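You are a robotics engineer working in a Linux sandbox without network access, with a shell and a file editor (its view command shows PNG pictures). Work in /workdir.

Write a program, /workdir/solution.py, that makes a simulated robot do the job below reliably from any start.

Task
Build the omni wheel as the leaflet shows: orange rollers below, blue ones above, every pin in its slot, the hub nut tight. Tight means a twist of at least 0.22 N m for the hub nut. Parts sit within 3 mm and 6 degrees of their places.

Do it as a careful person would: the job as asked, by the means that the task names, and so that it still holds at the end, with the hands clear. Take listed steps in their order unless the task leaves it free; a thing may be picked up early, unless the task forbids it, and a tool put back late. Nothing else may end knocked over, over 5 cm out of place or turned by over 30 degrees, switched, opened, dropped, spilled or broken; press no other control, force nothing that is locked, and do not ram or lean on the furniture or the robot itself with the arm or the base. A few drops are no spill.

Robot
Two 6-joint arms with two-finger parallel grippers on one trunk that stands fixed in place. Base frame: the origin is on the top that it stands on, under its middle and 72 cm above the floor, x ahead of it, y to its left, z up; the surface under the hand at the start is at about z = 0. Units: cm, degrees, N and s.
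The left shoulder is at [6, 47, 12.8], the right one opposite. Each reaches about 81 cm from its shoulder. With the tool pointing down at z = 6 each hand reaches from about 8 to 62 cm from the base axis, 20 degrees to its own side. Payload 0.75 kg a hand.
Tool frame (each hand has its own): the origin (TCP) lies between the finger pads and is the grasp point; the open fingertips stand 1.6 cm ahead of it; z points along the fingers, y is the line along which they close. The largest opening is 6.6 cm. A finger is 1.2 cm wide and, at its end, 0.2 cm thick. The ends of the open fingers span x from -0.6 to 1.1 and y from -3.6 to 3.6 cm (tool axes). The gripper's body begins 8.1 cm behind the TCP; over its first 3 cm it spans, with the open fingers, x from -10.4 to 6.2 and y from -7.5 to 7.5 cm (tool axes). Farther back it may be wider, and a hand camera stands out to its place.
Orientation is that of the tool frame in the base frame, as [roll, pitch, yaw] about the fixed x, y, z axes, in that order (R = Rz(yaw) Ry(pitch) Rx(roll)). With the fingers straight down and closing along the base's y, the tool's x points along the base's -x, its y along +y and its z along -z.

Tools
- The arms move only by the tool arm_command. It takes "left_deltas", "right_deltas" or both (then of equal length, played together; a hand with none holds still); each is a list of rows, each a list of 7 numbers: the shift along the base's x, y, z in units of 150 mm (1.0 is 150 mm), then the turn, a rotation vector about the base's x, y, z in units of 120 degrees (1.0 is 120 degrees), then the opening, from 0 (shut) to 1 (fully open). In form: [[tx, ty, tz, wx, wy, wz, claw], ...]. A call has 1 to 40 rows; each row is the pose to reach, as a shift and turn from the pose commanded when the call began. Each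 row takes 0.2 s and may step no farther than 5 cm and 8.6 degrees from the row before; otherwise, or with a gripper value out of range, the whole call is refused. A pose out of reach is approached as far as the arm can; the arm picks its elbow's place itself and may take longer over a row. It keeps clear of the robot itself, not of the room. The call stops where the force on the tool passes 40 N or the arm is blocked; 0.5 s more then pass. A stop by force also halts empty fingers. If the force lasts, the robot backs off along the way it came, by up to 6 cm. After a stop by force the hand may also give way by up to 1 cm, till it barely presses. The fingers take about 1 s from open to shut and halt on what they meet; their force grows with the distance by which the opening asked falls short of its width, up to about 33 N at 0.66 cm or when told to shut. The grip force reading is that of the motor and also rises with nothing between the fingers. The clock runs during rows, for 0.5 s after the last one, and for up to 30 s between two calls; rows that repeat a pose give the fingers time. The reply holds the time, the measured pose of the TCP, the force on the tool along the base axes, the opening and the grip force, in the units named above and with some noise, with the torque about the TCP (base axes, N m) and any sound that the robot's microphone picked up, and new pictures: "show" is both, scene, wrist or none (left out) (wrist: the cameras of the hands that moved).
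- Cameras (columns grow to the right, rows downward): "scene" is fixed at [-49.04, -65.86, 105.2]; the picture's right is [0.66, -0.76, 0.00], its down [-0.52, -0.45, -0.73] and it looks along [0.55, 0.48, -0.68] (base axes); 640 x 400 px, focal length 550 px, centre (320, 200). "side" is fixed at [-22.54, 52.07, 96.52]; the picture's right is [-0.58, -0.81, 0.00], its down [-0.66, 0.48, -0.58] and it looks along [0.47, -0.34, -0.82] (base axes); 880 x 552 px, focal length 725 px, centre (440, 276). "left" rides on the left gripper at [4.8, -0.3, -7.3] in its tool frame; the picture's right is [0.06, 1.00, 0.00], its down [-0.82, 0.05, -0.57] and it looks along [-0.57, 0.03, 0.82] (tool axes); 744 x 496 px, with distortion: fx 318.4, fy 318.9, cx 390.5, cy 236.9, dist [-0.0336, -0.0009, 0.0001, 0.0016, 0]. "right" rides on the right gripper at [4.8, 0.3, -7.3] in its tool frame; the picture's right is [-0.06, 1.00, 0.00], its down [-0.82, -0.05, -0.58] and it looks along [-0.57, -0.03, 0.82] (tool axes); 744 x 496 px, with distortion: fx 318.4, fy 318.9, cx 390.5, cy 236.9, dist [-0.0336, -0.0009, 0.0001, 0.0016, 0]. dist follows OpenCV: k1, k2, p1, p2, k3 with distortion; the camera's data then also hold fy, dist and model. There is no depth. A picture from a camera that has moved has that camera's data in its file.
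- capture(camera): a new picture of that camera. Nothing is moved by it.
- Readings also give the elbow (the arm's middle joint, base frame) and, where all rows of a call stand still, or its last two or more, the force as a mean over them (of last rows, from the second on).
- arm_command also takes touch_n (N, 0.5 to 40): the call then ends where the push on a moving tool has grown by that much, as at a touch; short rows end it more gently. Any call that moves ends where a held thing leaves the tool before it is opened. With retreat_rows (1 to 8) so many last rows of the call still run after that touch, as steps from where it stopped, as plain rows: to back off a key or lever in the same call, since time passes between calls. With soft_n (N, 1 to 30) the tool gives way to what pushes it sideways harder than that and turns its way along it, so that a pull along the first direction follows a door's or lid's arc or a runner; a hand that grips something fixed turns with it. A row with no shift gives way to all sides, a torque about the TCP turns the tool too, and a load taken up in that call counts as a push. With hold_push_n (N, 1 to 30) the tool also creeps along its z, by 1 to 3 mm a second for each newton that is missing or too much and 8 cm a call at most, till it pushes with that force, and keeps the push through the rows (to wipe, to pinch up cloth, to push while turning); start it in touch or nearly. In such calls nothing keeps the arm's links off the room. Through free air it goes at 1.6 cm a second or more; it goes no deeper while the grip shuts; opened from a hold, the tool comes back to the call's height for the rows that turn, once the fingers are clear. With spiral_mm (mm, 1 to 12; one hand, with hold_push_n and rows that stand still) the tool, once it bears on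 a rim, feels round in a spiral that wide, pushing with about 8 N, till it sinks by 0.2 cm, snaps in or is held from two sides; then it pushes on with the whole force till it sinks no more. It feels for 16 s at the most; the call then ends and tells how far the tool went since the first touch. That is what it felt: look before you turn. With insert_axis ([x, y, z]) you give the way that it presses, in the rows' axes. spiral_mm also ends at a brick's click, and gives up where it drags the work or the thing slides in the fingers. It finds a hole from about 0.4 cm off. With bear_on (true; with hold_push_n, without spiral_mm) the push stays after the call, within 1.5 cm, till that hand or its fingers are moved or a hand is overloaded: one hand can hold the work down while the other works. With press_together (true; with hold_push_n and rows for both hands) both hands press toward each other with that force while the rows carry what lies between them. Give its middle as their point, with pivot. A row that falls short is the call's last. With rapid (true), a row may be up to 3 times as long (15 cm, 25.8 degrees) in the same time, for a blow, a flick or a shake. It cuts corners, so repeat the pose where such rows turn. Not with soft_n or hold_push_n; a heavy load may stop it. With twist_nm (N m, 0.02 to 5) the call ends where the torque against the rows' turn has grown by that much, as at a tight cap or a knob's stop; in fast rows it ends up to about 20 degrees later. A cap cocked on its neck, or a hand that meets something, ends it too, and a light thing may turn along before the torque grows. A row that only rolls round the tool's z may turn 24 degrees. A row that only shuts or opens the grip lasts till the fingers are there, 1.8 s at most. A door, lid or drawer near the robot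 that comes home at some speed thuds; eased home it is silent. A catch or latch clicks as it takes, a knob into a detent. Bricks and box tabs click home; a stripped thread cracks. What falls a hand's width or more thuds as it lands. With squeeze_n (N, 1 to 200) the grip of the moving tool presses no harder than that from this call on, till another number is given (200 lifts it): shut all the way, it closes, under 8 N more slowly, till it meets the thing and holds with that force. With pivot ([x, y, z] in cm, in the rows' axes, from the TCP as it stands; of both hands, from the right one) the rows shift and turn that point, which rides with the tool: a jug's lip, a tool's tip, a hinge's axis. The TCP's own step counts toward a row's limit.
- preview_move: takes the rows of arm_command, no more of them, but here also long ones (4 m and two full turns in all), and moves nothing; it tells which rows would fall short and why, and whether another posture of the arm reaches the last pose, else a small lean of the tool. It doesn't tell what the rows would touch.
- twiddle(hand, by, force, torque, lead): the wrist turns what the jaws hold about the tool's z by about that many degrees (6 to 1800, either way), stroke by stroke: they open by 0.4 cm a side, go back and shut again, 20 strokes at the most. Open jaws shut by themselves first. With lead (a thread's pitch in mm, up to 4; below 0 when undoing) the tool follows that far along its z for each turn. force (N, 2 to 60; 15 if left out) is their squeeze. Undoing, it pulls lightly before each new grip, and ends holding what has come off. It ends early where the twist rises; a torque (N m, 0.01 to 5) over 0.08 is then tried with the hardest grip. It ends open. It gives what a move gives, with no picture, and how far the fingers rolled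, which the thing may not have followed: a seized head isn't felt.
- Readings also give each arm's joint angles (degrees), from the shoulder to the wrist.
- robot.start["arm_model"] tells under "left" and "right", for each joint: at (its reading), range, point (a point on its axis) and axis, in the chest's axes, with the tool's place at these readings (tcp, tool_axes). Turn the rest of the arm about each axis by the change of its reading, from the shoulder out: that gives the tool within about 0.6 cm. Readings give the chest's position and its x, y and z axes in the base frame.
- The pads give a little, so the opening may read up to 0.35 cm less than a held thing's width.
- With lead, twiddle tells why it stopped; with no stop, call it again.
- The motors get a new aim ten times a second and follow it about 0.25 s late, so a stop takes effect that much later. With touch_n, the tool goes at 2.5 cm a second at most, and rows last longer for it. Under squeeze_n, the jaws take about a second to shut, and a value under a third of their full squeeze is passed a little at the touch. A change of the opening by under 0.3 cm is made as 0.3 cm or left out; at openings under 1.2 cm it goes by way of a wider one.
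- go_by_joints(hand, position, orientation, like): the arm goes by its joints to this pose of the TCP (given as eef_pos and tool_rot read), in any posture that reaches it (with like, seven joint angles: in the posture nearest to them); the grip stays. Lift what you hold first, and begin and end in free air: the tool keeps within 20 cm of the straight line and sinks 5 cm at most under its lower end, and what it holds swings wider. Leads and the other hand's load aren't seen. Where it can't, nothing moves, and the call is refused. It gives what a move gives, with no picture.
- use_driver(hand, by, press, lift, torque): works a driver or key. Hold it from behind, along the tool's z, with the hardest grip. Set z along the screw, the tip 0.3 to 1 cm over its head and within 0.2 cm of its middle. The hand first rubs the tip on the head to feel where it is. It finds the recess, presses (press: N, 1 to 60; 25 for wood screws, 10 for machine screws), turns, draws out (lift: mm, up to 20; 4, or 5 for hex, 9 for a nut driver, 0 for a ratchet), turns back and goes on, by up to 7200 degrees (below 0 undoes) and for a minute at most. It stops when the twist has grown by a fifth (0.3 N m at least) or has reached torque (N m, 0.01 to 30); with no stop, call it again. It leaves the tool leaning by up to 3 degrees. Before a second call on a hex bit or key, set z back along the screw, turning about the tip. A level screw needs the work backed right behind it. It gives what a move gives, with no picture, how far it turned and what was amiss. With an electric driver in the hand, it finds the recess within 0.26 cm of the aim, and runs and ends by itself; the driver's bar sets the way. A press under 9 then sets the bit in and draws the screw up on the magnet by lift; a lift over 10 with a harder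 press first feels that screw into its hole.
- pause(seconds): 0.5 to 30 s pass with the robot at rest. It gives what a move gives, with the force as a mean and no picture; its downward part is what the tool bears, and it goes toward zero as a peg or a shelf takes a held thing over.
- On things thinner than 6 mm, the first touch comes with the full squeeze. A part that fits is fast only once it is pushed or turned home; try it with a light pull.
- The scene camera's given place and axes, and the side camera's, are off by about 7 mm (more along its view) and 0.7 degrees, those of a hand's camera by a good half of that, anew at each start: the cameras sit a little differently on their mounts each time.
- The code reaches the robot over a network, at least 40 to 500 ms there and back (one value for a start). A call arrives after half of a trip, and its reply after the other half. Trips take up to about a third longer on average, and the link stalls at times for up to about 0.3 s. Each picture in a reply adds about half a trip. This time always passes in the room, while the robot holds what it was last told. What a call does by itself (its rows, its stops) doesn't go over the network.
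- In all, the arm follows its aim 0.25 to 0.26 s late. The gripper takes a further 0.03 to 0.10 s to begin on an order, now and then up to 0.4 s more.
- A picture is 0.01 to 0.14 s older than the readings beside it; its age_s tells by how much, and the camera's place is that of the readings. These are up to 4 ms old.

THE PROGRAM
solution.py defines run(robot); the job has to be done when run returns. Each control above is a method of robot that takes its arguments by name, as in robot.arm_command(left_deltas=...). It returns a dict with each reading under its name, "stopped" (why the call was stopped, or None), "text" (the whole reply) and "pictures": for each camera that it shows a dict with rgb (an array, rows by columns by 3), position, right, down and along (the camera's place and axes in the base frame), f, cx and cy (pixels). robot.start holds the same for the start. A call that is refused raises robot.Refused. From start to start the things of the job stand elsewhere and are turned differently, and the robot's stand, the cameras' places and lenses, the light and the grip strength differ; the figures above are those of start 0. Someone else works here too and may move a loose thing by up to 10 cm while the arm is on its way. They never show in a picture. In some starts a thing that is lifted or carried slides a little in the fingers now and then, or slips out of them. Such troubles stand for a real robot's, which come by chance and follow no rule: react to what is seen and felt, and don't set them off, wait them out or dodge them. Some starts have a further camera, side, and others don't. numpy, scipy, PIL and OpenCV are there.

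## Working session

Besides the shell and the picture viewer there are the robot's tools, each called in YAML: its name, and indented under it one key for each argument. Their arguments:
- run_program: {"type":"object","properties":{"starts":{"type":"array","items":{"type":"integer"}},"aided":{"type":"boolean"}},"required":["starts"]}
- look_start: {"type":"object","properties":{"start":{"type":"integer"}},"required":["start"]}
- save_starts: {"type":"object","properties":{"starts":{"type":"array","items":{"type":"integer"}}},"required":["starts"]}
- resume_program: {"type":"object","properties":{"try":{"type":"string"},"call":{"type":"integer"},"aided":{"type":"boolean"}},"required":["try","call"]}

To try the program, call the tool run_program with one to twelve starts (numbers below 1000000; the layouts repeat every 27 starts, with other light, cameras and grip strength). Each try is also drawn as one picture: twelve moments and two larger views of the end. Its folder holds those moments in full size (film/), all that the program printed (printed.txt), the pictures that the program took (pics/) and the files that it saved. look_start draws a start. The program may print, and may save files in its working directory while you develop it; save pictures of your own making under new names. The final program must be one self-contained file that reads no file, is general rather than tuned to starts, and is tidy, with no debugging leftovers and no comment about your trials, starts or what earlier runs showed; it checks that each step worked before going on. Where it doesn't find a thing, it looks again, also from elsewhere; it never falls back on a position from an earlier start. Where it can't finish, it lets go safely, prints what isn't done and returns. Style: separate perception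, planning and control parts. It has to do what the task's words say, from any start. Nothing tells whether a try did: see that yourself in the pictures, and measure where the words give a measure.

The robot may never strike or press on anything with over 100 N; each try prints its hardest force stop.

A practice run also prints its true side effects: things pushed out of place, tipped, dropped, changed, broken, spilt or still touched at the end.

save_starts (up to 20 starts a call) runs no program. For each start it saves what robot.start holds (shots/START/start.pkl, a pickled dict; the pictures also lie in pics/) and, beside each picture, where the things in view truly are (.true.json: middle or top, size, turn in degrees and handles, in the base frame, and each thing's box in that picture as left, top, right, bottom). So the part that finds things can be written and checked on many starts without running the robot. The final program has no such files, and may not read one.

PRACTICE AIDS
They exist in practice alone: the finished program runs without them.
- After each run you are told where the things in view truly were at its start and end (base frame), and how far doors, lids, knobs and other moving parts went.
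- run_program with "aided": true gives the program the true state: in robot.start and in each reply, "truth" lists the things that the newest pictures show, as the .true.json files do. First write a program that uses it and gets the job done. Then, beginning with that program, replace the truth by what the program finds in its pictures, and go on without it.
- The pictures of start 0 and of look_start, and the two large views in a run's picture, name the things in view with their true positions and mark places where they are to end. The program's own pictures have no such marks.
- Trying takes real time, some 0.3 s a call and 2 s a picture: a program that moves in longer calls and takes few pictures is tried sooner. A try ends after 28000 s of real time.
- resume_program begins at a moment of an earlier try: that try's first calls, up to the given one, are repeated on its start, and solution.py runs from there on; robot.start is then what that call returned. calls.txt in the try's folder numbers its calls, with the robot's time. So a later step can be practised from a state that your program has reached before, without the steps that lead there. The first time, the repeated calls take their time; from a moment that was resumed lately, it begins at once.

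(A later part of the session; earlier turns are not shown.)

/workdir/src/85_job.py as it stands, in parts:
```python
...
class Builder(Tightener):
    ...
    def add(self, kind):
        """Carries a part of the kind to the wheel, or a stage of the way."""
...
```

run_program:
  starts: [459015,486016,513018,540019,567021,594001,621004,648008,675009,702014,729011,756006]

```text
start 459015: the program ran to its end; ended at 1072 s after 415 calls; force stops 0; side effects: none; picture: runs/026_start459015/film.png
truly, at the start (base frame, cm): wheel hub middle [32.6, -10.3, 4.0], turned -83.0 degrees; middle plate middle [15.9, 30.5, 2.2], turned -61.0 degrees; cover plate middle [21.6, -56.8, 1.1], turned -68.0 degrees; roller middle [35.7, -0.3, 1.3], turned -172.0 degrees; roller middle [5.7, 14.2, 1.1], turned 41.0 degrees; roller middle [16.9, -3.4, 1.1], turned -73.0 degrees; roller middle [13.1, 9.9, 1.1], turned 13.0 degrees; roller middle [47.6, 21.1, 1.1], turned -116.0 degrees; roller middle [46.0, 5.2, 1.1], turned 7.0 degrees; roller middle [50.6, -39.7, 1.1], turned 159.0 degrees; roller middle [46.3, -17.3, 1.1], turned -161.0 degrees; roller middle [11.4, -10.9, 1.1], turned 35.0 degrees; roller middle [17.1, -31.4, 1.1], turned -139.0 degrees; roller middle [51.3, -53.1, 1.1], turned 87.0 degrees; roller middle [44.3, -26.7, 1.1], turned 160.0 degrees; hub nut middle [35.7, -42.8, 0.8], turned 51.0 degrees
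truly, at the end (base frame, cm): wheel hub middle [32.7, -10.1, 4.0], turned -85.0 degrees; middle plate middle [32.7, -10.1, 3.9], turned 35.0 degrees; cover plate middle [32.8, -10.1, 5.3], turned -85.0 degrees; roller middle [28.5, -13.1, 1.5], turned 124.0 degrees; roller middle [32.4, -4.9, 1.5], turned 4.0 degrees; roller middle [37.4, -12.3, 1.5], turned -116.0 degrees; roller middle [33.2, -15.2, 1.5], turned 4.0 degrees; roller middle [28.1, -7.9, 1.5], turned -116.0 degrees; roller middle [36.9, -7.2, 1.5], turned -55.0 degrees; roller middle [35.0, -5.4, 4.0], turned 155.0 degrees; roller middle [35.7, -14.3, 4.0], turned -146.0 degrees; roller middle [37.9, -9.6, 4.0], turned 94.0 degrees; roller middle [29.8, -5.8, 4.0], turned -145.0 degrees; roller middle [30.5, -14.7, 4.0], turned 154.0 degrees; roller middle [27.7, -10.5, 4.0], turned 94.0 degrees; hub nut middle [32.7, -10.1, 7.2], turned 27.0 degrees
Done: the wheel is built and its nut is tight.

start 486016: the program ran to its end; ended at 872 s after 379 calls; force stops 0; side effects: none; picture: runs/026_start486016/film.png
truly, at the start (base frame, cm): wheel hub middle [39.0, -3.0, 4.0], turned -105.0 degrees; middle plate middle [33.2, 45.4, 2.2], turned 116.0 degrees; cover plate middle [23.8, -41.5, 1.1], turned 180.0 degrees; roller middle [14.9, 4.4, 1.1], turned 64.0 degrees; roller middle [45.7, 15.0, 1.1], turned -165.0 degrees; roller middle [17.9, 23.2, 1.1], turned -42.0 degrees; roller middle [20.9, 31.3, 1.1], turned 179.0 degrees; roller middle [43.1, 33.0, 1.1], turned 146.0 degrees; roller middle [26.1, 2.0, 1.3], turned -172.0 degrees; roller middle [58.1, -24.3, 1.1], turned 42.0 degrees; roller middle [45.4, -20.1, 1.1], turned -124.0 degrees; roller middle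 [15.4, -28.5, 1.1], turned -111.0 degrees; roller middle [32.4, -27.1, 1.6], turned 43.0 degrees; roller middle [45.1, -26.7, 1.1], turned 92.0 degrees; roller middle [7.8, -11.4, 1.1], turned -150.0 degrees; hub nut middle [47.7, -33.8, 0.8], turned -145.0 degrees
truly, at the end (base frame, cm): wheel hub middle [38.8, -3.0, 4.0], turned -105.0 degrees; middle plate middle [38.8, -2.9, 3.9], turned 15.0 degrees; cover plate middle [38.8, -2.9, 5.3], turned 135.0 degrees; roller middle [42.4, -6.6, 1.5], turned 45.0 degrees; roller middle [43.7, -1.6, 1.5], turned 105.0 degrees; roller middle [40.1, 2.0, 1.5], turned -15.0 degrees; roller middle [35.2, 0.7, 1.5], turned -135.0 degrees; roller middle [33.8, -4.3, 1.5], turned 105.0 degrees; roller middle [37.5, -7.9, 1.5], turned 165.0 degrees; roller middle [43.7, -4.2, 4.0], turned 75.0 degrees; roller middle [37.5, 2.1, 4.0], turned -165.0 degrees; roller middle [35.2, -6.6, 4.0], turned -45.0 degrees; roller middle [42.4, 0.7, 4.0], turned 135.0 degrees; roller middle [40.1, -7.9, 4.0], turned 15.0 degrees; roller middle [33.8, -1.6, 4.0], turned -105.0 degrees; hub nut middle [38.8, -3.0, 7.2], turned -160.0 degrees
Done: the wheel is built and its nut is tight.

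start 513018: the program ran to its end; ended at 854 s after 416 calls; force stops 0; side effects: none; picture: runs/026_start513018/film.png
truly, at the start (base frame, cm): wheel hub middle [31.1, -2.6, 4.0], turned -90.0 degrees; middle plate middle [24.2, 41.3, 2.2], turned 11.0 degrees; cover plate middle [25.0, -42.9, 1.1], turned -145.0 degrees; roller middle [36.0, 39.0, 1.1], turned 63.0 degrees; roller middle [43.4, 7.2, 1.1], turned -47.0 degrees; roller middle [19.7, 0.9, 1.1], turned 19.0 degrees; roller middle [43.4, 31.0, 1.1], turned -105.0 degrees; roller middle [45.9, -1.1, 1.1], turned 143.0 degrees; roller middle [6.4, 8.4, 1.1], turned 156.0 degrees; roller middle [23.3, -15.0, 1.4], turned 180.0 degrees; roller middle [43.0, -24.7, 1.1], turned -71.0 degrees; roller middle [16.3, -20.8, 1.1], turned -77.0 degrees; roller middle [58.0, -25.9, 1.1], turned 127.0 degrees; roller middle [46.5, -13.0, 1.1], turned -12.0 degrees; roller middle [51.5, -19.5, 1.1], turned -53.0 degrees; hub nut middle [41.0, -33.1, 0.8], turned -34.0 degrees
truly, at the end (base frame, cm): wheel hub middle [30.9, -3.1, 4.0], turned -132.0 degrees; middle plate middle [30.9, -3.1, 3.9], turned 49.0 degrees; cover plate middle [31.0, -3.1, 5.3], turned 169.0 degrees; roller middle [34.3, 0.8, 1.5], turned -42.0 degrees; roller middle [29.3, 1.8, 1.5], turned -162.0 degrees; roller middle [32.5, -7.9, 1.5], turned 18.0 degrees; roller middle [35.9, -4.1, 1.5], turned -102.0 degrees; roller middle [27.5, -6.9, 1.5], turned 139.0 degrees; roller middle [25.9, -2.1, 1.5], turned 78.0 degrees; roller middle [35.8, -1.4, 4.0], turned 109.0 degrees; roller middle [30.0, -8.1, 4.0], turned 169.0 degrees; roller middle [26.1, -4.7, 4.0], turned -71.0 degrees; roller middle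 [32.0, 1.9, 4.0], turned 169.0 degrees; roller middle [34.8, -6.4, 4.0], turned -131.0 degrees; roller middle [27.1, 0.3, 4.0], turned -131.0 degrees; hub nut middle [30.9, -3.1, 7.2], turned -126.0 degrees
Done: the wheel is built and its nut is tight.

start 540019: the program ran to its end; ended at 883 s after 405 calls; force stops 0; side effects: none; picture: runs/026_start540019/film.png
truly, at the start (base frame, cm): wheel hub middle [30.5, -0.2, 4.0], turned -87.0 degrees; middle plate middle [31.3, 39.9, 2.2], turned 134.0 degrees; cover plate middle [27.5, -38.0, 1.1], turned 152.0 degrees; roller middle [14.5, -2.7, 1.1], turned -82.0 degrees; roller middle [21.7, 16.6, 1.3], turned 41.0 degrees; roller middle [44.5, -4.4, 1.1], turned -7.0 degrees; roller middle [54.3, 27.7, 1.1], turned 90.0 degrees; roller middle [17.7, 25.9, 1.1], turned 56.0 degrees; roller middle [43.1, 16.1, 1.1], turned 43.0 degrees; roller middle [45.6, 1.0, 1.1], turned 37.0 degrees; roller middle [15.4, 5.7, 1.1], turned 177.0 degrees; roller middle [44.9, 9.0, 1.1], turned 175.0 degrees; roller middle [49.0, -25.7, 1.1], turned -115.0 degrees; roller middle [46.3, -38.2, 1.1], turned 160.0 degrees; roller middle [15.6, -9.6, 1.1], turned 126.0 degrees; hub nut middle [58.1, -24.6, 0.8], turned -172.0 degrees
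truly, at the end (base frame, cm): wheel hub middle [30.5, -0.7, 4.0], turned -106.0 degrees; middle plate middle [30.5, -0.8, 3.9], turned 134.0 degrees; cover plate middle [30.5, -0.7, 5.3], turned 134.0 degrees; roller middle [29.1, -5.7, 1.5], turned -16.0 degrees; roller middle [26.8, 2.9, 1.5], turned 44.0 degrees; roller middle [34.1, -4.4, 1.5], turned -137.0 degrees; roller middle [32.0, 4.2, 1.5], turned -16.0 degrees; roller middle [35.5, 0.5, 1.5], turned 104.0 degrees; roller middle [25.5, -2.0, 1.5], turned 104.0 degrees; roller middle [29.2, 4.3, 4.0], turned 13.0 degrees; roller middle [34.2, 2.8, 4.0], turned 134.0 degrees; roller middle [35.5, -2.2, 4.0], turned 74.0 degrees; roller middle [26.7, -4.3, 4.0], turned -47.0 degrees; roller middle [25.5, 0.7, 4.0], turned 74.0 degrees; roller middle [31.8, -5.8, 4.0], turned 13.0 degrees; hub nut middle [30.5, -0.7, 7.2], turned 83.0 degrees
Done: the wheel is built and its nut is tight.

start 567021: the program ran to its end; ended at 806 s after 364 calls; force stops 0; side effects: none; picture: runs/026_start567021/film.png
truly, at the start (base frame, cm): wheel hub middle [31.8, -4.6, 4.0], turned -94.0 degrees; middle plate middle [38.3, 40.4, 2.2], turned 115.0 degrees; cover plate middle [25.7, -47.1, 1.1], turned -100.0 degrees; roller middle [12.0, -2.8, 1.1], turned 120.0 degrees; roller middle [46.9, -4.0, 1.1], turned -170.0 degrees; roller middle [47.5, 10.1, 1.1], turned -112.0 degrees; roller middle [12.8, 25.5, 1.1], turned 22.0 degrees; roller middle [6.4, 8.3, 1.1], turned -176.0 degrees; roller middle [41.6, 28.0, 1.1], turned 88.0 degrees; roller middle [12.5, -13.3, 1.1], turned -53.0 degrees; roller middle [20.0, -20.2, 1.1], turned -79.0 degrees; roller middle [47.6, -25.9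, 1.1], turned -79.0 degrees; roller middle [53.6, -50.3, 1.1], turned 31.0 degrees; roller middle [46.5, -9.9, 1.1], turned -170.0 degrees; roller middle [40.6, -33.7, 1.1], turned 174.0 degrees; hub nut middle [46.3, -18.0, 0.8], turned 9.0 degrees
truly, at the end (base frame, cm): wheel hub middle [31.6, -4.9, 4.0], turned -110.0 degrees; middle plate middle [31.6, -4.8, 3.9], turned 70.0 degrees; cover plate middle [31.7, -4.9, 5.3], turned -109.0 degrees; roller middle [29.8, -9.7, 1.5], turned 160.0 degrees; roller middle [35.0, -8.8, 1.5], turned -140.0 degrees; roller middle [33.4, 0.0, 1.5], turned 160.0 degrees; roller middle [36.7, -4.0, 1.5], turned -80.0 degrees; roller middle [28.3, -0.9, 1.5], turned -140.0 degrees; roller middle [26.5, -5.8, 1.5], turned 100.0 degrees; roller middle [32.6, -9.9, 4.0], turned 10.0 degrees; roller middle [30.6, 0.2, 4.0], turned -169.0 degrees; roller middle [36.5, -6.5, 4.0], turned -110.0 degrees; roller middle [26.7, -3.2, 4.0], turned 70.0 degrees; roller middle [35.6, -1.4, 4.0], turned 130.0 degrees; roller middle [27.7, -8.3, 4.0], turned 130.0 degrees; hub nut middle [31.6, -4.9, 7.2], turned -31.0 degrees
Done: the wheel is built and its nut is tight.

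start 594001: the program ran to its end; ended at 974 s after 411 calls; force stops 0; side effects: none; picture: runs/026_start594001/film.png
truly, at the start (base frame, cm): wheel hub middle [19.2, -1.3, 3.9], turned -13.0 degrees; middle plate middle [33.3, 43.3, 2.2], turned -171.0 degrees; cover plate middle [21.7, -41.4, 1.1], turned -91.0 degrees; roller middle [41.6, 12.8, 1.1], turned 108.0 degrees; roller middle [14.8, 11.8, 1.1], turned 43.0 degrees; roller middle [53.0, 14.6, 1.1], turned -138.0 degrees; roller middle [52.7, 29.6, 1.1], turned -11.0 degrees; roller middle [45.5, 4.1, 1.1], turned 7.0 degrees; roller middle [16.0, 19.5, 1.1], turned 35.0 degrees; roller middle [45.5, -13.5, 1.1], turned 149.0 degrees; roller middle [44.9, -6.2, 1.1], turned 164.0 degrees; roller middle [17.6, -22.1, 1.1], turned -149.0 degrees; roller middle [33.6, 8.2, 1.3], turned -24.0 degrees; roller middle [32.6, -3.0, 1.3], turned -92.0 degrees; roller middle [32.6, -36.2, 1.1], turned 116.0 degrees; hub nut middle [55.0, -40.1, 0.8], turned 4.0 degrees
truly, at the end (base frame, cm): wheel hub middle [18.8, -1.1, 3.9], turned -17.0 degrees; middle plate middle [18.8, -1.1, 3.8], turned 163.0 degrees; cover plate middle [18.7, -1.2, 5.3], turned -77.0 degrees; roller middle [13.9, 0.3, 1.3], turned -107.0 degrees; roller middle [20.0, -6.1, 1.4], turned 13.0 degrees; roller middle [23.8, -2.7, 1.5], turned -107.0 degrees; roller middle [17.7, 3.8, 1.4], turned 13.0 degrees; roller middle [15.1, -4.7, 1.3], turned 133.0 degrees; roller middle [22.6, 2.3, 1.5], turned 133.0 degrees; roller middle [17.2, -6.0, 3.9], turned 163.0 degrees; roller middle [13.8, -2.3, 3.9], turned 102.0 degrees; roller middle [23.8, 0.0, 4.1], turned -78.0 degrees; roller middle [20.4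, 3.7, 4.0], turned -17.0 degrees; roller middle [15.3, 2.6, 3.9], turned -137.0 degrees; roller middle [22.2, -4.9, 4.0], turned 43.0 degrees; hub nut middle [18.7, -1.1, 7.1], turned 36.0 degrees
Done: the wheel is built and its nut is tight.

start 621004: the program ran to its end; ended at 849 s after 403 calls; force stops 0; side effects: none; picture: runs/026_start621004/film.png
truly, at the start (base frame, cm): wheel hub middle [19.2, -1.7, 3.9], turned -103.0 degrees; middle plate middle [34.6, 46.7, 2.2], turned 20.0 degrees; cover plate middle [30.3, -46.9, 1.1], turned 8.0 degrees; roller middle [46.5, 4.2, 1.1], turned -164.0 degrees; roller middle [32.6, 1.7, 1.3], turned 130.0 degrees; roller middle [43.9, 23.4, 1.1], turned 108.0 degrees; roller middle [15.5, 16.6, 1.1], turned -68.0 degrees; roller middle [35.4, -6.3, 1.3], turned 63.0 degrees; roller middle [7.0, 13.7, 1.1], turned 126.0 degrees; roller middle [29.9, -34.1, 1.1], turned 24.0 degrees; roller middle [54.0, -29.5, 1.1], turned -106.0 degrees; roller middle [41.3, -4.2, 1.3], turned -3.0 degrees; roller middle [38.6, -25.1, 1.5], turned -173.0 degrees; roller middle [44.3, -17.6, 1.1], turned -124.0 degrees; roller middle [18.4, -27.8, 1.1], turned -40.0 degrees; hub nut middle [41.7, -36.2, 0.8], turned -1.0 degrees
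truly, at the end (base frame, cm): wheel hub middle [18.6, -0.9, 3.9], turned 151.0 degrees; middle plate middle [18.6, -0.9, 3.8], turned -89.0 degrees; cover plate middle [18.6, -0.9, 5.3], turned -89.0 degrees; roller middle [23.0, 1.8, 1.5], turned -59.0 degrees; roller middle [14.2, 1.6, 1.3], turned 61.0 degrees; roller middle [18.8, -6.0, 1.4], turned 1.0 degrees; roller middle [23.1, -3.4, 1.5], turned -119.0 degrees; roller middle [14.3, -3.6, 1.3], turned -59.0 degrees; roller middle [18.6, 4.2, 1.4], turned -179.0 degrees; roller middle [16.2, -5.4, 3.9], turned -29.0 degrees; roller middle [15.9, 3.5, 3.9], turned -149.0 degrees; roller middle [13.5, -1.0, 3.9], turned -89.0 degrees; roller middle [21.1, 3.6, 4.0], turned -29.0 degrees; roller middle [23.8, -0.8, 4.1], turned 91.0 degrees; roller middle [21.2, -5.3, 4.0], turned -149.0 degrees; hub nut middle [18.5, -0.9, 7.1], turned -118.0 degrees
Done: the wheel is built and its nut is tight.

start 648008: the program ran to its end; ended at 906 s after 384 calls; force stops 0; side effects: none; picture: runs/026_start648008/film.png
truly, at the start (base frame, cm): wheel hub middle [19.7, 2.3, 4.0], turned -95.0 degrees; middle plate middle [43.1, 46.9, 2.2], turned 49.0 degrees; cover plate middle [33.6, -35.2, 1.1], turned 175.0 degrees; roller middle [20.3, 40.3, 1.1], turned -135.0 degrees; roller middle [44.6, 22.3, 1.1], turned 166.0 degrees; roller middle [33.0, 6.0, 1.3], turned 148.0 degrees; roller middle [9.9, 23.1, 1.1], turned 136.0 degrees; roller middle [35.5, 0.5, 1.3], turned 170.0 degrees; roller middle [37.7, 12.7, 1.3], turned 159.0 degrees; roller middle [45.0, -11.3, 1.1], turned -163.0 degrees; roller middle [52.0, -23.2, 1.1], turned 28.0 degrees; roller middle [37.2, -11.6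, 1.7], turned -92.0 degrees; roller middle [11.8, -26.0, 1.1], turned -84.0 degrees; roller middle [13.7, -11.5, 1.1], turned 112.0 degrees; roller middle [44.7, 14.6, 1.1], turned 33.0 degrees; hub nut middle [44.9, -19.3, 0.8], turned 25.0 degrees
truly, at the end (base frame, cm): wheel hub middle [18.8, 3.0, 3.9], turned -137.0 degrees; middle plate middle [18.8, 3.1, 3.8], turned -17.0 degrees; cover plate middle [18.8, 3.1, 5.3], turned 162.0 degrees; roller middle [17.7, 8.1, 1.4], turned -167.0 degrees; roller middle [23.7, 1.5, 1.5], turned 73.0 degrees; roller middle [20.0, -1.9, 1.4], turned -167.0 degrees; roller middle [14.0, 4.6, 1.3], turned 73.0 degrees; roller middle [22.6, 6.5, 1.5], turned 133.0 degrees; roller middle [15.1, -0.4, 1.3], turned 133.0 degrees; roller middle [20.3, 7.9, 4.0], turned 163.0 degrees; roller middle [15.4, 6.8, 3.9], turned 43.0 degrees; roller middle [13.8, 1.9, 3.9], turned -77.0 degrees; roller middle [22.3, -0.7, 4.0], turned -137.0 degrees; roller middle [17.3, -1.8, 3.9], turned -17.0 degrees; roller middle [23.8, 4.2, 4.1], turned -77.0 degrees; hub nut middle [18.7, 3.0, 7.1], turned -42.0 degrees
Done: the wheel is built and its nut is tight.

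start 675009: the program ran to its end; ended at 869 s after 403 calls; force stops 0; side effects: none; picture: runs/026_start675009/film.png
truly, at the start (base frame, cm): wheel hub middle [18.7, 8.6, 3.9], turned -33.0 degrees; middle plate middle [27.8, 50.3, 2.2], turned -139.0 degrees; cover plate middle [15.2, -27.5, 1.1], turned -93.0 degrees; roller middle [46.9, 27.5, 1.1], turned -158.0 degrees; roller middle [30.8, 21.4, 1.4], turned 113.0 degrees; roller middle [39.5, 26.7, 1.6], turned 180.0 degrees; roller middle [43.7, 44.8, 1.1], turned 164.0 degrees; roller middle [8.6, 33.3, 1.1], turned -122.0 degrees; roller middle [34.0, 38.5, 1.1], turned 0.0 degrees; roller middle [46.2, 0.5, 1.1], turned -129.0 degrees; roller middle [27.5, -31.4, 1.1], turned -162.0 degrees; roller middle [27.9, -25.4, 1.1], turned -2.0 degrees; roller middle [13.1, -6.8, 1.1], turned 62.0 degrees; roller middle [15.8, -16.0, 1.1], turned -179.0 degrees; roller middle [36.7, -22.2, 1.1], turned 88.0 degrees; hub nut middle [37.2, 3.1, 1.0], turned -140.0 degrees
truly, at the end (base frame, cm): wheel hub middle [18.4, 9.2, 3.9], turned -81.0 degrees; middle plate middle [18.5, 9.2, 3.8], turned 159.0 degrees; cover plate middle [18.5, 9.2, 5.3], turned 99.0 degrees; roller middle [14.5, 6.0, 1.3], turned 129.0 degrees; roller middle [22.5, 12.4, 1.5], turned 129.0 degrees; roller middle [19.3, 4.1, 1.4], turned -171.0 degrees; roller middle [17.7, 14.2, 1.4], turned -171.0 degrees; roller middle [23.3, 7.3, 1.5], turned -111.0 degrees; roller middle [13.7, 11.0, 1.3], turned -111.0 degrees; roller middle [23.6, 10.0, 4.1], turned 100.0 degrees; roller middle [15.3, 13.2, 3.9], turned -141.0 degrees; roller middle [16.6, 4.4, 3.9], turned -21.0 degrees; roller middle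 [20.3, 14.0, 4.0], turned -21.0 degrees; roller middle [13.4, 8.4, 3.9], turned 99.0 degrees; roller middle [21.7, 5.2, 4.0], turned 39.0 degrees; hub nut middle [18.4, 9.2, 7.1], turned 158.0 degrees
Done: the wheel is built and its nut is tight.

start 702014: the program ran to its end; ended at 872 s after 391 calls; force stops 0; side effects: none; picture: runs/026_start702014/film.png
truly, at the start (base frame, cm): wheel hub middle [31.9, -6.0, 4.0], turned 20.0 degrees; middle plate middle [25.9, 38.6, 2.2], turned 176.0 degrees; cover plate middle [28.5, -45.7, 1.1], turned 16.0 degrees; roller middle [47.0, 10.0, 1.1], turned 99.0 degrees; roller middle [33.9, 6.0, 1.4], turned -91.0 degrees; roller middle [6.7, 8.4, 1.1], turned -163.0 degrees; roller middle [43.6, -10.4, 1.1], turned 119.0 degrees; roller middle [15.6, -2.9, 1.1], turned -177.0 degrees; roller middle [49.8, 23.3, 1.1], turned 26.0 degrees; roller middle [39.3, -19.6, 1.5], turned -137.0 degrees; roller middle [46.8, -3.7, 1.1], turned 90.0 degrees; roller middle [47.9, -30.8, 1.1], turned 9.0 degrees; roller middle [7.9, -14.8, 1.1], turned 117.0 degrees; roller middle [50.1, -49.0, 1.1], turned -48.0 degrees; roller middle [47.1, -21.5, 1.1], turned 4.0 degrees; hub nut middle [62.0, -38.2, 0.8], turned 103.0 degrees
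truly, at the end (base frame, cm): wheel hub middle [32.0, -6.0, 4.0], turned 0.0 degrees; middle plate middle [32.0, -5.9, 3.9], turned 1.0 degrees; cover plate middle [32.0, -5.9, 5.3], turned 1.0 degrees; roller middle [26.8, -6.1, 1.5], turned 90.0 degrees; roller middle [29.3, -1.5, 1.5], turned -149.0 degrees; roller middle [29.5, -10.5, 1.5], turned 150.0 degrees; roller middle [34.7, -10.4, 1.5], turned 30.0 degrees; roller middle [37.2, -5.9, 1.5], turned 90.0 degrees; roller middle [34.5, -1.4, 1.5], turned -30.0 degrees; roller middle [36.4, -3.2, 4.0], turned -58.0 degrees; roller middle [27.6, -8.7, 4.0], turned 122.0 degrees; roller middle [27.4, -3.5, 4.0], turned 61.0 degrees; roller middle [32.1, -11.1, 4.0], turned -179.0 degrees; roller middle [31.9, -0.7, 4.0], turned 1.0 degrees; roller middle [36.5, -8.5, 4.0], turned 61.0 degrees; hub nut middle [32.0, -6.0, 7.2], turned 72.0 degrees
Done: the wheel is built and its nut is tight.

start 729011: the program ran to its end; ended at 1074 s after 452 calls; force stops 0; side effects: none; picture: runs/026_start729011/film.png
truly, at the start (base frame, cm): wheel hub middle [31.2, 0.2, 4.0], turned 91.0 degrees; middle plate middle [34.2, 36.5, 2.2], turned -75.0 degrees; cover plate middle [33.2, -50.9, 1.1], turned 35.0 degrees; roller middle [44.8, -1.6, 1.1], turned -40.0 degrees; roller middle [10.1, 6.1, 1.1], turned 160.0 degrees; roller middle [46.0, 11.3, 1.1], turned -164.0 degrees; roller middle [30.3, 23.9, 1.5], turned 10.0 degrees; roller middle [41.0, 22.4, 1.1], turned 86.0 degrees; roller middle [16.3, -3.6, 1.1], turned -74.0 degrees; roller middle [11.8, -14.8, 1.1], turned 5.0 degrees; roller middle [18.1, 8.5, 1.1], turned -158.0 degrees; roller middle [45.9, -23.0, 1.1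], turned 45.0 degrees; roller middle [27.1, -10.0, 1.3], turned -131.0 degrees; roller middle [46.5, -15.9, 1.2], turned 46.0 degrees; roller middle [54.0, -44.8, 1.1], turned 96.0 degrees; hub nut middle [61.7, -33.6, 0.8], turned 128.0 degrees
truly, at the end (base frame, cm): wheel hub middle [31.2, 0.7, 4.0], turned 88.0 degrees; middle plate middle [31.2, 0.7, 3.9], turned -93.0 degrees; cover plate middle [31.2, 0.7, 5.3], turned 27.0 degrees; roller middle [35.6, -2.0, 1.5], turned -122.0 degrees; roller middle [26.9, 3.4, 1.5], turned -122.0 degrees; roller middle [35.8, 3.1, 1.5], turned -62.0 degrees; roller middle [31.5, 5.8, 1.5], turned 178.0 degrees; roller middle [26.7, -1.7, 1.5], turned 118.0 degrees; roller middle [31.0, -4.4, 1.5], turned -2.0 degrees; roller middle [26.1, 1.0, 4.0], turned 88.0 degrees; roller middle [34.0, 5.0, 4.0], turned 147.0 degrees; roller middle [36.3, 0.5, 4.0], turned 87.0 degrees; roller middle [28.5, -3.6, 4.0], turned 147.0 degrees; roller middle [28.9, 5.2, 4.0], turned 27.0 degrees; roller middle [33.6, -3.9, 4.0], turned 27.0 degrees; hub nut middle [31.2, 0.7, 7.2], turned -23.0 degrees
Done: the wheel is built and its nut is tight.

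start 756006: the program ran to its end; ended at 848 s after 408 calls; force stops 0; side effects: none; picture: runs/026_start756006/film.png
truly, at the start (base frame, cm): wheel hub middle [30.5, 9.3, 4.0], turned -89.0 degrees; middle plate middle [35.1, 55.6, 2.2], turned 161.0 degrees; cover plate middle [19.5, -28.1, 1.1], turned 54.0 degrees; roller middle [13.8, 18.5, 1.1], turned -72.0 degrees; roller middle [50.4, 30.4, 1.1], turned 127.0 degrees; roller middle [32.4, 44.9, 1.1], turned 174.0 degrees; roller middle [16.4, 30.2, 1.1], turned 19.0 degrees; roller middle [18.7, 40.7, 1.1], turned 51.0 degrees; roller middle [37.5, 34.5, 1.7], turned -90.0 degrees; roller middle [44.9, -13.6, 1.1], turned -125.0 degrees; roller middle [60.0, -26.7, 1.1], turned -19.0 degrees; roller middle [44.6, -33.8, 1.1], turned 105.0 degrees; roller middle [17.7, 9.7, 1.1], turned 43.0 degrees; roller middle [43.8, 8.5, 1.1], turned -86.0 degrees; roller middle [47.3, -23.9, 1.1], turned -150.0 degrees; hub nut middle [45.9, -5.7, 0.8], turned 32.0 degrees
truly, at the end (base frame, cm): wheel hub middle [30.6, 9.3, 4.0], turned -99.0 degrees; middle plate middle [30.6, 9.3, 3.9], turned 141.0 degrees; cover plate middle [30.6, 9.4, 5.3], turned -99.0 degrees; roller middle [29.9, 4.1, 1.5], turned -9.0 degrees; roller middle [34.7, 6.1, 1.5], turned 51.0 degrees; roller middle [25.8, 7.4, 1.5], turned 111.0 degrees; roller middle [26.6, 12.6, 1.5], turned 51.0 degrees; roller middle [31.4, 14.4, 1.5], turned 171.0 degrees; roller middle [35.5, 11.2, 1.5], turned -69.0 degrees; roller middle [25.5, 10.1, 4.0], turned -99.0 degrees; roller middle [32.6, 4.5, 4.0], turned 22.0 degrees; roller middle [27.4, 5.3, 4.0], turned 141.0 degrees; roller middle [28.7, 14.1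, 4.0], turned -159.0 degrees; roller middle [33.9, 13.3, 4.0], turned -39.0 degrees; roller middle [35.8, 8.5, 4.0], turned -99.0 degrees; hub nut middle [30.6, 9.3, 7.2], turned 8.0 degrees
Done: the wheel is built and its nut is tight.
```

View /workdir/runs/026_start459015/film.png

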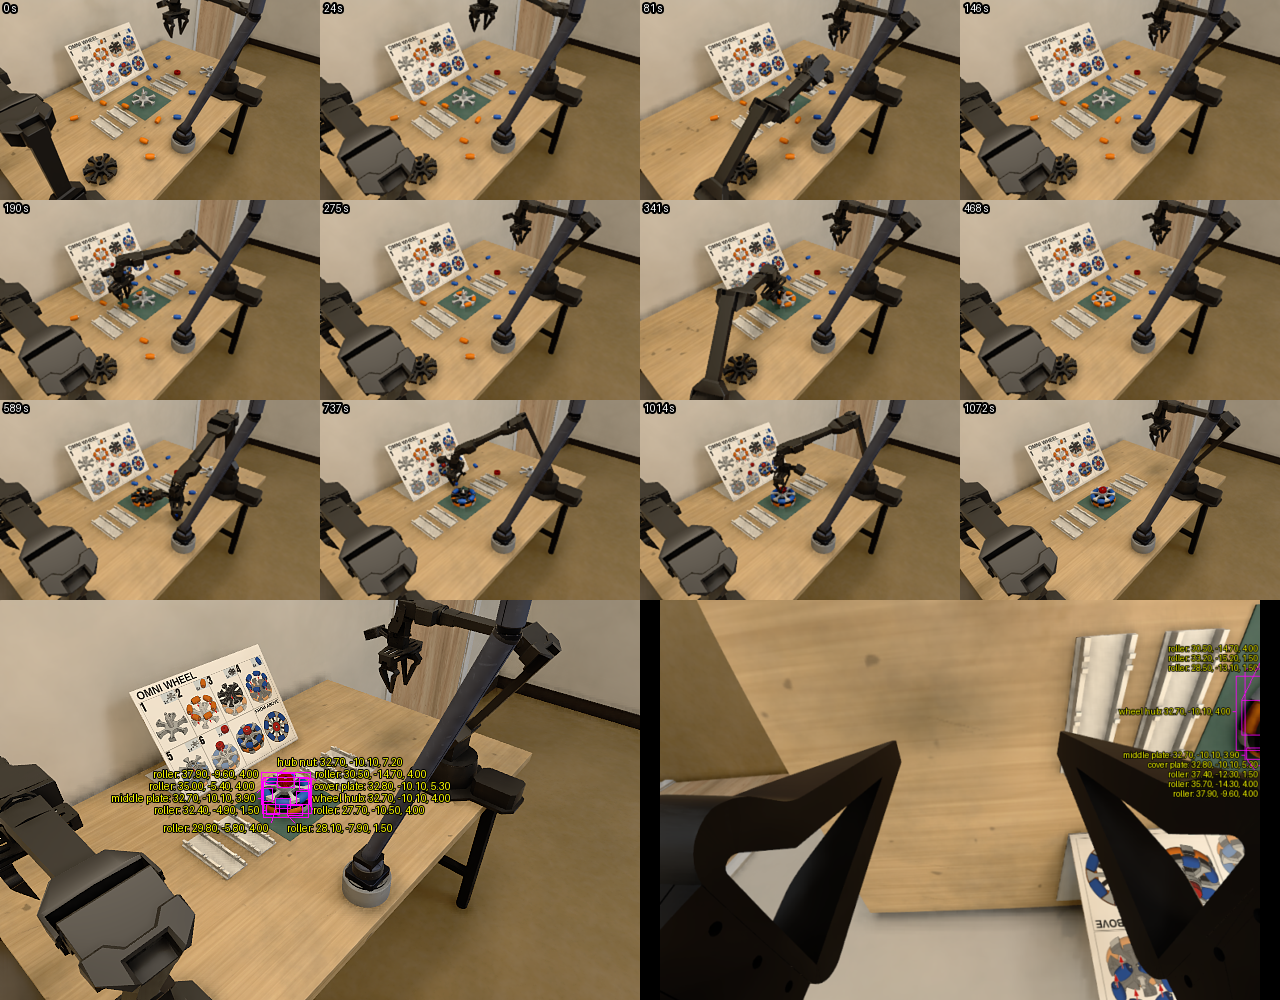

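```bash
cd /workdir; ls runs/026_start459015 runs/026_start459015/film | head -50; for d in runs/026_*; do echo $d $(cat $d/printed.txt); done; head -20 runs/026_start459015/calls.txt; cmp solution.py runs/026_start459015/solution.py && echo same
```

```text
runs/026_start459015:
calls.txt
film
film.png
pics
printed.txt
solution.py

runs/026_start459015/film:
00_0s.png
01_24s.png
02_81s.png
03_146s.png
04_190s.png
05_275s.png
06_341s.png
07_468s.png
08_589s.png
09_737s.png
10_1014s.png
11_1072s.png
runs/026_start459015 Done: the wheel is built and its nut is tight.
runs/026_start486016 Done: the wheel is built and its nut is tight.
runs/026_start513018 Done: the wheel is built and its nut is tight.
runs/026_start540019 Done: the wheel is built and its nut is tight.
runs/026_start567021 Done: the wheel is built and its nut is tight.
runs/026_start594001 Done: the wheel is built and its nut is tight.
runs/026_start621004 Done: the wheel is built and its nut is tight.
runs/026_start648008 Done: the wheel is built and its nut is tight.
runs/026_start675009 Done: the wheel is built and its nut is tight.
runs/026_start702014 Done: the wheel is built and its nut is tight.
runs/026_start729011 Done: the wheel is built and its nut is tight.
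runs/026_start756006 Done: the wheel is built and its nut is tight.
1 2.5 s arm_command
2 5.8 s arm_command
3 6.2 s capture
4 8.5 s arm_command
5 9.0 s capture
6 11.3 s arm_command
7 11.8 s capture
8 15.1 s arm_command
9 17.9 s arm_command
10 18.5 s capture
11 20.8 s arm_command
12 21.2 s capture
13 23.6 s arm_command
14 24.1 s capture
15 53.0 s arm_command
16 53.5 s capture
17 59.2 s arm_command
18 59.7 s capture
19 63.8 s arm_command
20 64.2 s capture
same
```

```bash
cd /workdir && cat > /tmp/ends.py <<'EOF'
import numpy as np
# hub(x,y,yaw), middle(x,y,yaw), cover(x,y,yaw), nut(x,y,z), rollers (x,y,z,yaw) x12
E={
459015:[(32.7,-10.1,-85),(32.7,-10.1,35),(32.8,-10.1,-85),(32.7,-10.1,7.2),[(28.5,-13.1,1.5,124),(32.4,-4.9,1.5,4),(37.4,-12.3,1.5,-116),(33.2,-15.2,1.5,4),(28.1,-7.9,1.5,-116),(36.9,-7.2,1.5,-55),(35.0,-5.4,4,155),(35.7,-14.3,4,-146),(37.9,-9.6,4,94),(29.8,-5.8,4,-145),(30.5,-14.7,4,154),(27.7,-10.5,4,94)]],
486016:[(38.8,-3.0,-105),(38.8,-2.9,15),(38.8,-2.9,135),(38.8,-3,7.2),[(42.4,-6.6,1.5,45),(43.7,-1.6,1.5,105),(40.1,2.0,1.5,-15),(35.2,.7,1.5,-135),(33.8,-4.3,1.5,105),(37.5,-7.9,1.5,165),(43.7,-4.2,4,75),(37.5,2.1,4,-165),(35.2,-6.6,4,-45),(42.4,.7,4,135),(40.1,-7.9,4,15),(33.8,-1.6,4,-105)]],
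513018:[(30.9,-3.1,-132),(30.9,-3.1,49),(31,-3.1,169),(30.9,-3.1,7.2),[(34.3,.8,1.5,-42),(29.3,1.8,1.5,-162),(32.5,-7.9,1.5,18),(35.9,-4.1,1.5,-102),(27.5,-6.9,1.5,139),(25.9,-2.1,1.5,78),(35.8,-1.4,4,109),(30,-8.1,4,169),(26.1,-4.7,4,-71),(32,1.9,4,169),(34.8,-6.4,4,-131),(27.1,.3,4,-131)]],
540019:[(30.5,-.7,-106),(30.5,-.8,134),(30.5,-.7,134),(30.5,-.7,7.2),[(29.1,-5.7,1.5,-16),(26.8,2.9,1.5,44),(34.1,-4.4,1.5,-137),(32,4.2,1.5,-16),(35.5,.5,1.5,104),(25.5,-2,1.5,104),(29.2,4.3,4,13),(34.2,2.8,4,134),(35.5,-2.2,4,74),(26.7,-4.3,4,-47),(25.5,.7,4,74),(31.8,-5.8,4,13)]],
567021:[(31.6,-4.9,-110),(31.6,-4.8,70),(31.7,-4.9,-109),(31.6,-4.9,7.2),[(29.8,-9.7,1.5,160),(35,-8.8,1.5,-140),(33.4,0,1.5,160),(36.7,-4,1.5,-80),(28.3,-.9,1.5,-140),(26.5,-5.8,1.5,100),(32.6,-9.9,4,10),(30.6,.2,4,-169),(36.5,-6.5,4,-110),(26.7,-3.2,4,70),(35.6,-1.4,4,130),(27.7,-8.3,4,130)]],
594001:[(18.8,-1.1,-17),(18.8,-1.1,163),(18.7,-1.2,-77),(18.7,-1.1,7.1),[(13.9,.3,1.3,-107),(20,-6.1,1.4,13),(23.8,-2.7,1.5,-107),(17.7,3.8,1.4,13),(15.1,-4.7,1.3,133),(22.6,2.3,1.5,133),(17.2,-6,3.9,163),(13.8,-2.3,3.9,102),(23.8,0,4.1,-78),(20.4,3.7,4,-17),(15.3,2.6,3.9,-137),(22.2,-4.9,4,43)]],
621004:[(18.6,-.9,151),(18.6,-.9,-89),(18.6,-.9,-89),(18.5,-.9,7.1),[(23,1.8,1.5,-59),(14.2,1.6,1.3,61),(18.8,-6,1.4,1),(23.1,-3.4,1.5,-119),(14.3,-3.6,1.3,-59),(18.6,4.2,1.4,-179),(16.2,-5.4,3.9,-29),(15.9,3.5,3.9,-149),(13.5,-1,3.9,-89),(21.1,3.6,4,-29),(23.8,-.8,4.1,91),(21.2,-5.3,4,-149)]],
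648008:[(18.8,3,-137),(18.8,3.1,-17),(18.8,3.1,162),(18.7,3,7.1),[(17.7,8.1,1.4,-167),(23.7,1.5,1.5,73),(20,-1.9,1.4,-167),(14,4.6,1.3,73),(22.6,6.5,1.5,133),(15.1,-.4,1.3,133),(20.3,7.9,4,163),(15.4,6.8,3.9,43),(13.8,1.9,3.9,-77),(22.3,-.7,4,-137),(17.3,-1.8,3.9,-17),(23.8,4.2,4.1,-77)]],
675009:[(18.4,9.2,-81),(18.5,9.2,159),(18.5,9.2,99),(18.4,9.2,7.1),[(14.5,6,1.3,129),(22.5,12.4,1.5,129),(19.3,4.1,1.4,-171),(17.7,14.2,1.4,-171),(23.3,7.3,1.5,-111),(13.7,11,1.3,-111),(23.6,10,4.1,100),(15.3,13.2,3.9,-141),(16.6,4.4,3.9,-21),(20.3,14,4,-21),(13.4,8.4,3.9,99),(21.7,5.2,4,39)]],
702014:[(32,-6,0),(32,-5.9,1),(32,-5.9,1),(32,-5.9,7.2),[(26.8,-6.1,1.5,90),(29.3,-1.5,1.5,-149),(29.5,-10.5,1.5,150),(34.7,-10.4,1.5,30),(37.2,-5.9,1.5,90),(34.5,-1.4,1.5,-30),(36.4,-3.2,4,-58),(27.6,-8.7,4,122),(27.4,-3.5,4,61),(32.1,-11.1,4,-179),(31.9,-.7,4,1),(36.5,-8.5,4,61)]],
729011:[(31.2,.7,88),(31.2,.7,-93),(31.2,.7,27),(31.2,.7,7.2),[(35.6,-2,1.5,-122),(26.9,3.4,1.5,-122),(35.8,3.1,1.5,-62),(31.5,5.8,1.5,178),(26.7,-1.7,1.5,118),(31,-4.4,1.5,-2),(26.1,1,4,88),(34,5,4,147),(36.3,.5,4,87),(28.5,-3.6,4,147),(28.9,5.2,4,27),(33.6,-3.9,4,27)]],
756006:[(30.6,9.3,-99),(30.6,9.3,141),(30.6,9.4,-99),(30.6,9.3,7.2),[(29.9,4.1,1.5,-9),(34.7,6.1,1.5,51),(25.8,7.4,1.5,111),(26.6,12.6,1.5,51),(31.4,14.4,1.5,171),(35.5,11.2,1.5,-69),(25.5,10.1,4,-99),(32.6,4.5,4,22),(27.4,5.3,4,141),(28.7,14.1,4,-159),(33.9,13.3,4,-39),(35.8,8.5,4,-99)]],
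}
w=lambda a,p:(a+p/2)%p-p/2
for s,(h,m,c,n,R) in E.items():
    d=[];a=[];ks=set()
    for i,(x,y,z,yaw) in enumerate(R):
        ph=h[2]+(30 if i>5 else 0); an=np.degrees(np.arctan2(y-h[1],x-h[0])); k=round((an-ph)/60); t=np.radians(ph+60*k); ks.add((i>5,k%6))
        d.append(np.hypot(x-h[0]-5.15*np.cos(t),y-h[1]-5.15*np.sin(t))); a.append(abs(w(yaw-ph-60*k-90,180)))
    print(s,'seats',len(ks),'roller max %.1f mm %.0f deg'%(10*max(d),max(a)),'plates %.1f mm %.0f deg'%(10*max(np.hypot(p[0]-h[0],p[1]-h[1]) for p in (m,c,n)),max(abs(w(p[2]-h[2],60)) for p in (m,c))))
EOF
python3 /tmp/ends.py; ls runs/026_start459015/pics | head -6; cat runs/026_start459015/pics/$(ls runs/026_start459015/pics | grep json | sed -n 20p); echo; for d in runs/026_*; do echo -n "$d: "; awk '{if(NR>1 && $2-p>11) printf "%s(%ds) ",$1,$2-p; p=$2}' $d/calls.txt; echo; done
```

```text
459015 seats 12 roller max 1.6 mm 1 deg plates 1.0 mm 0 deg
486016 seats 12 roller max 1.5 mm 0 deg plates 1.0 mm 0 deg
513018 seats 12 roller max 1.7 mm 1 deg plates 1.0 mm 1 deg
540019 seats 12 roller max 1.6 mm 1 deg plates 1.0 mm 0 deg
567021 seats 12 roller max 2.0 mm 1 deg plates 1.0 mm 1 deg
594001 seats 12 roller max 1.6 mm 1 deg plates 1.4 mm 0 deg
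621004 seats 12 roller max 1.2 mm 0 deg plates 1.0 mm 0 deg
648008 seats 12 roller max 1.6 mm 0 deg plates 1.0 mm 1 deg
675009 seats 12 roller max 1.4 mm 1 deg plates 1.0 mm 0 deg
702014 seats 12 roller max 2.3 mm 2 deg plates 1.0 mm 1 deg
729011 seats 12 roller max 1.3 mm 1 deg plates 0.0 mm 1 deg
756006 seats 12 roller max 1.5 mm 1 deg plates 1.0 mm 0 deg
000_left.json
000_left.png
000_right.json
000_right.png
000_scene.json
000_scene.png
{"position": [18.65, -7.92, 13.62], "right": [-0.941, -0.3343, -0.0518], "down": [-0.3081, 0.7839, 0.539], "along": [-0.1396, 0.5232, -0.8407], "f": 318.4, "cx": 390.5, "cy": 236.9, "fy": 318.9, "dist": [-0.0336, -0.0009, 0.0001, 0.0016, 0], "model": "radial", "age_s": 0.032}
runs/026_start459015: 15(28s) 32(34s) 34(13s) 200(13s) 
runs/026_start486016: 15(25s) 32(34s) 147(11s) 
runs/026_start513018: 15(25s) 32(34s) 177(11s) 
runs/026_start540019: 15(24s) 32(33s) 36(12s) 54(11s) 162(11s) 168(12s) 286(15s) 
runs/026_start567021: 15(28s) 32(35s) 51(11s) 155(12s) 
runs/026_start594001: 15(28s) 32(33s) 40(14s) 71(11s) 180(12s) 196(13s) 
runs/026_start621004: 15(27s) 32(33s) 155(12s) 
runs/026_start648008: 15(28s) 32(34s) 160(14s) 175(13s) 
runs/026_start675009: 15(27s) 32(34s) 50(12s) 104(13s) 107(20s) 126(11s) 175(11s) 
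runs/026_start702014: 16(26s) 33(34s) 67(11s) 164(12s) 
runs/026_start729011: 15(25s) 32(34s) 40(12s) 58(12s) 179(13s) 333(15s) 335(23s) 
runs/026_start756006: 15(25s) 32(34s) 211(12s) 
```

```bash
cd /workdir && ls runs/026_start675009/pics | sed -n '1,400p' | grep png | tr '\n' ' ' | cut -c1-900; echo; for d in runs/026_*; do echo $d $(ls $d/pics/*.png | wc -l) $(grep -c capture $d/calls.txt); done; sed -n 325,345p runs/026_start729011/calls.txt
```

```text
000_left.png 000_right.png 000_scene.png 000_side.png 004_left.png 006_left.png 008_left.png 012_right.png 014_right.png 017_right.png 020_right.png 023_right.png 025_right.png 028_right.png 032_left.png 035_left.png 037_left.png 040_left.png 043_left.png 052_left.png 056_left.png 059_left.png 062_left.png 066_left.png 073_left.png 075_left.png 078_left.png 081_left.png 084_left.png 091_left.png 093_left.png 095_left.png 098_left.png 101_left.png 103_left.png 105_left.png 112_left.png 115_left.png 119_left.png 121_left.png 124_left.png 128_right.png 132_left.png 139_left.png 142_left.png 144_left.png 147_left.png 149_left.png 152_left.png 157_left.png 165_right.png 172_right.png 174_right.png 176_right.png 179_right.png 183_left.png 185_left.png 191_left.png 196_left.png 198_left.png 203_left.png 207_right.png 213_right.png 215_right.png 217_right.png 220_right.png 224_left.png 230_left.

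runs/026_start459015 115 111
runs/026_start486016 104 100
runs/026_start513018 108 104
runs/026_start540019 109 105
runs/026_start567021 102 98
runs/026_start594001 112 108
runs/026_start621004 107 103
runs/026_start648008 107 103
runs/026_start675009 112 108
runs/026_start702014 106 102
runs/026_start729011 117 113
runs/026_start756006 115 111
325 782.8 s arm_command
326 785.2 s arm_command
327 787.4 s arm_command
328 791.9 s arm_command
329 792.2 s capture
330 795.2 s arm_command
331 798.5 s arm_command
332 798.8 s capture
333 814.7 s arm_command
334 815.0 s capture
335 838.4 s arm_command
336 841.3 s arm_command
337 841.5 s capture
338 844.0 s arm_command
339 846.0 s arm_command
340 847.2 s arm_command
341 849.5 s arm_command
342 849.8 s capture
343 857.1 s arm_command
344 861.0 s arm_command
345 863.8 s arm_command
```

```bash
cd /workdir && cat > /tmp/sheet.py <<'EOF'
import sys,glob,os,cv2,numpy as np
def sheet(run,lo,hi,out,cols=6,w=300):
    fs=[f for f in sorted(glob.glob(f'runs/{run}/pics/*.png')) if lo<=int(os.path.basename(f)[:3])<=hi]
    ims=[]
    for f in fs:
        im=cv2.resize(cv2.imread(f),(w,w*2//3),interpolation=cv2.INTER_AREA)
        cv2.putText(im,os.path.basename(f)[:5],(3,14),0,0.5,(0,255,255),2); ims.append(im)
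    ims+=[np.zeros_like(ims[0])]*(-len(ims)%cols)
    cv2.imwrite(out,np.vstack([np.hstack(ims[i:i+cols]) for i in range(0,len(ims),cols)]))
if __name__=='__main__':
    sheet(sys.argv[1],int(sys.argv[2]),int(sys.argv[3]),sys.argv[4],*map(int,sys.argv[5:]))
EOF
python3 /tmp/sheet.py 026_start729011 305 400 /tmp/a.png 6 280; python3 /tmp/sheet.py 026_start675009 90 135 /tmp/b.png 5 330
```

```text
(no output)
```

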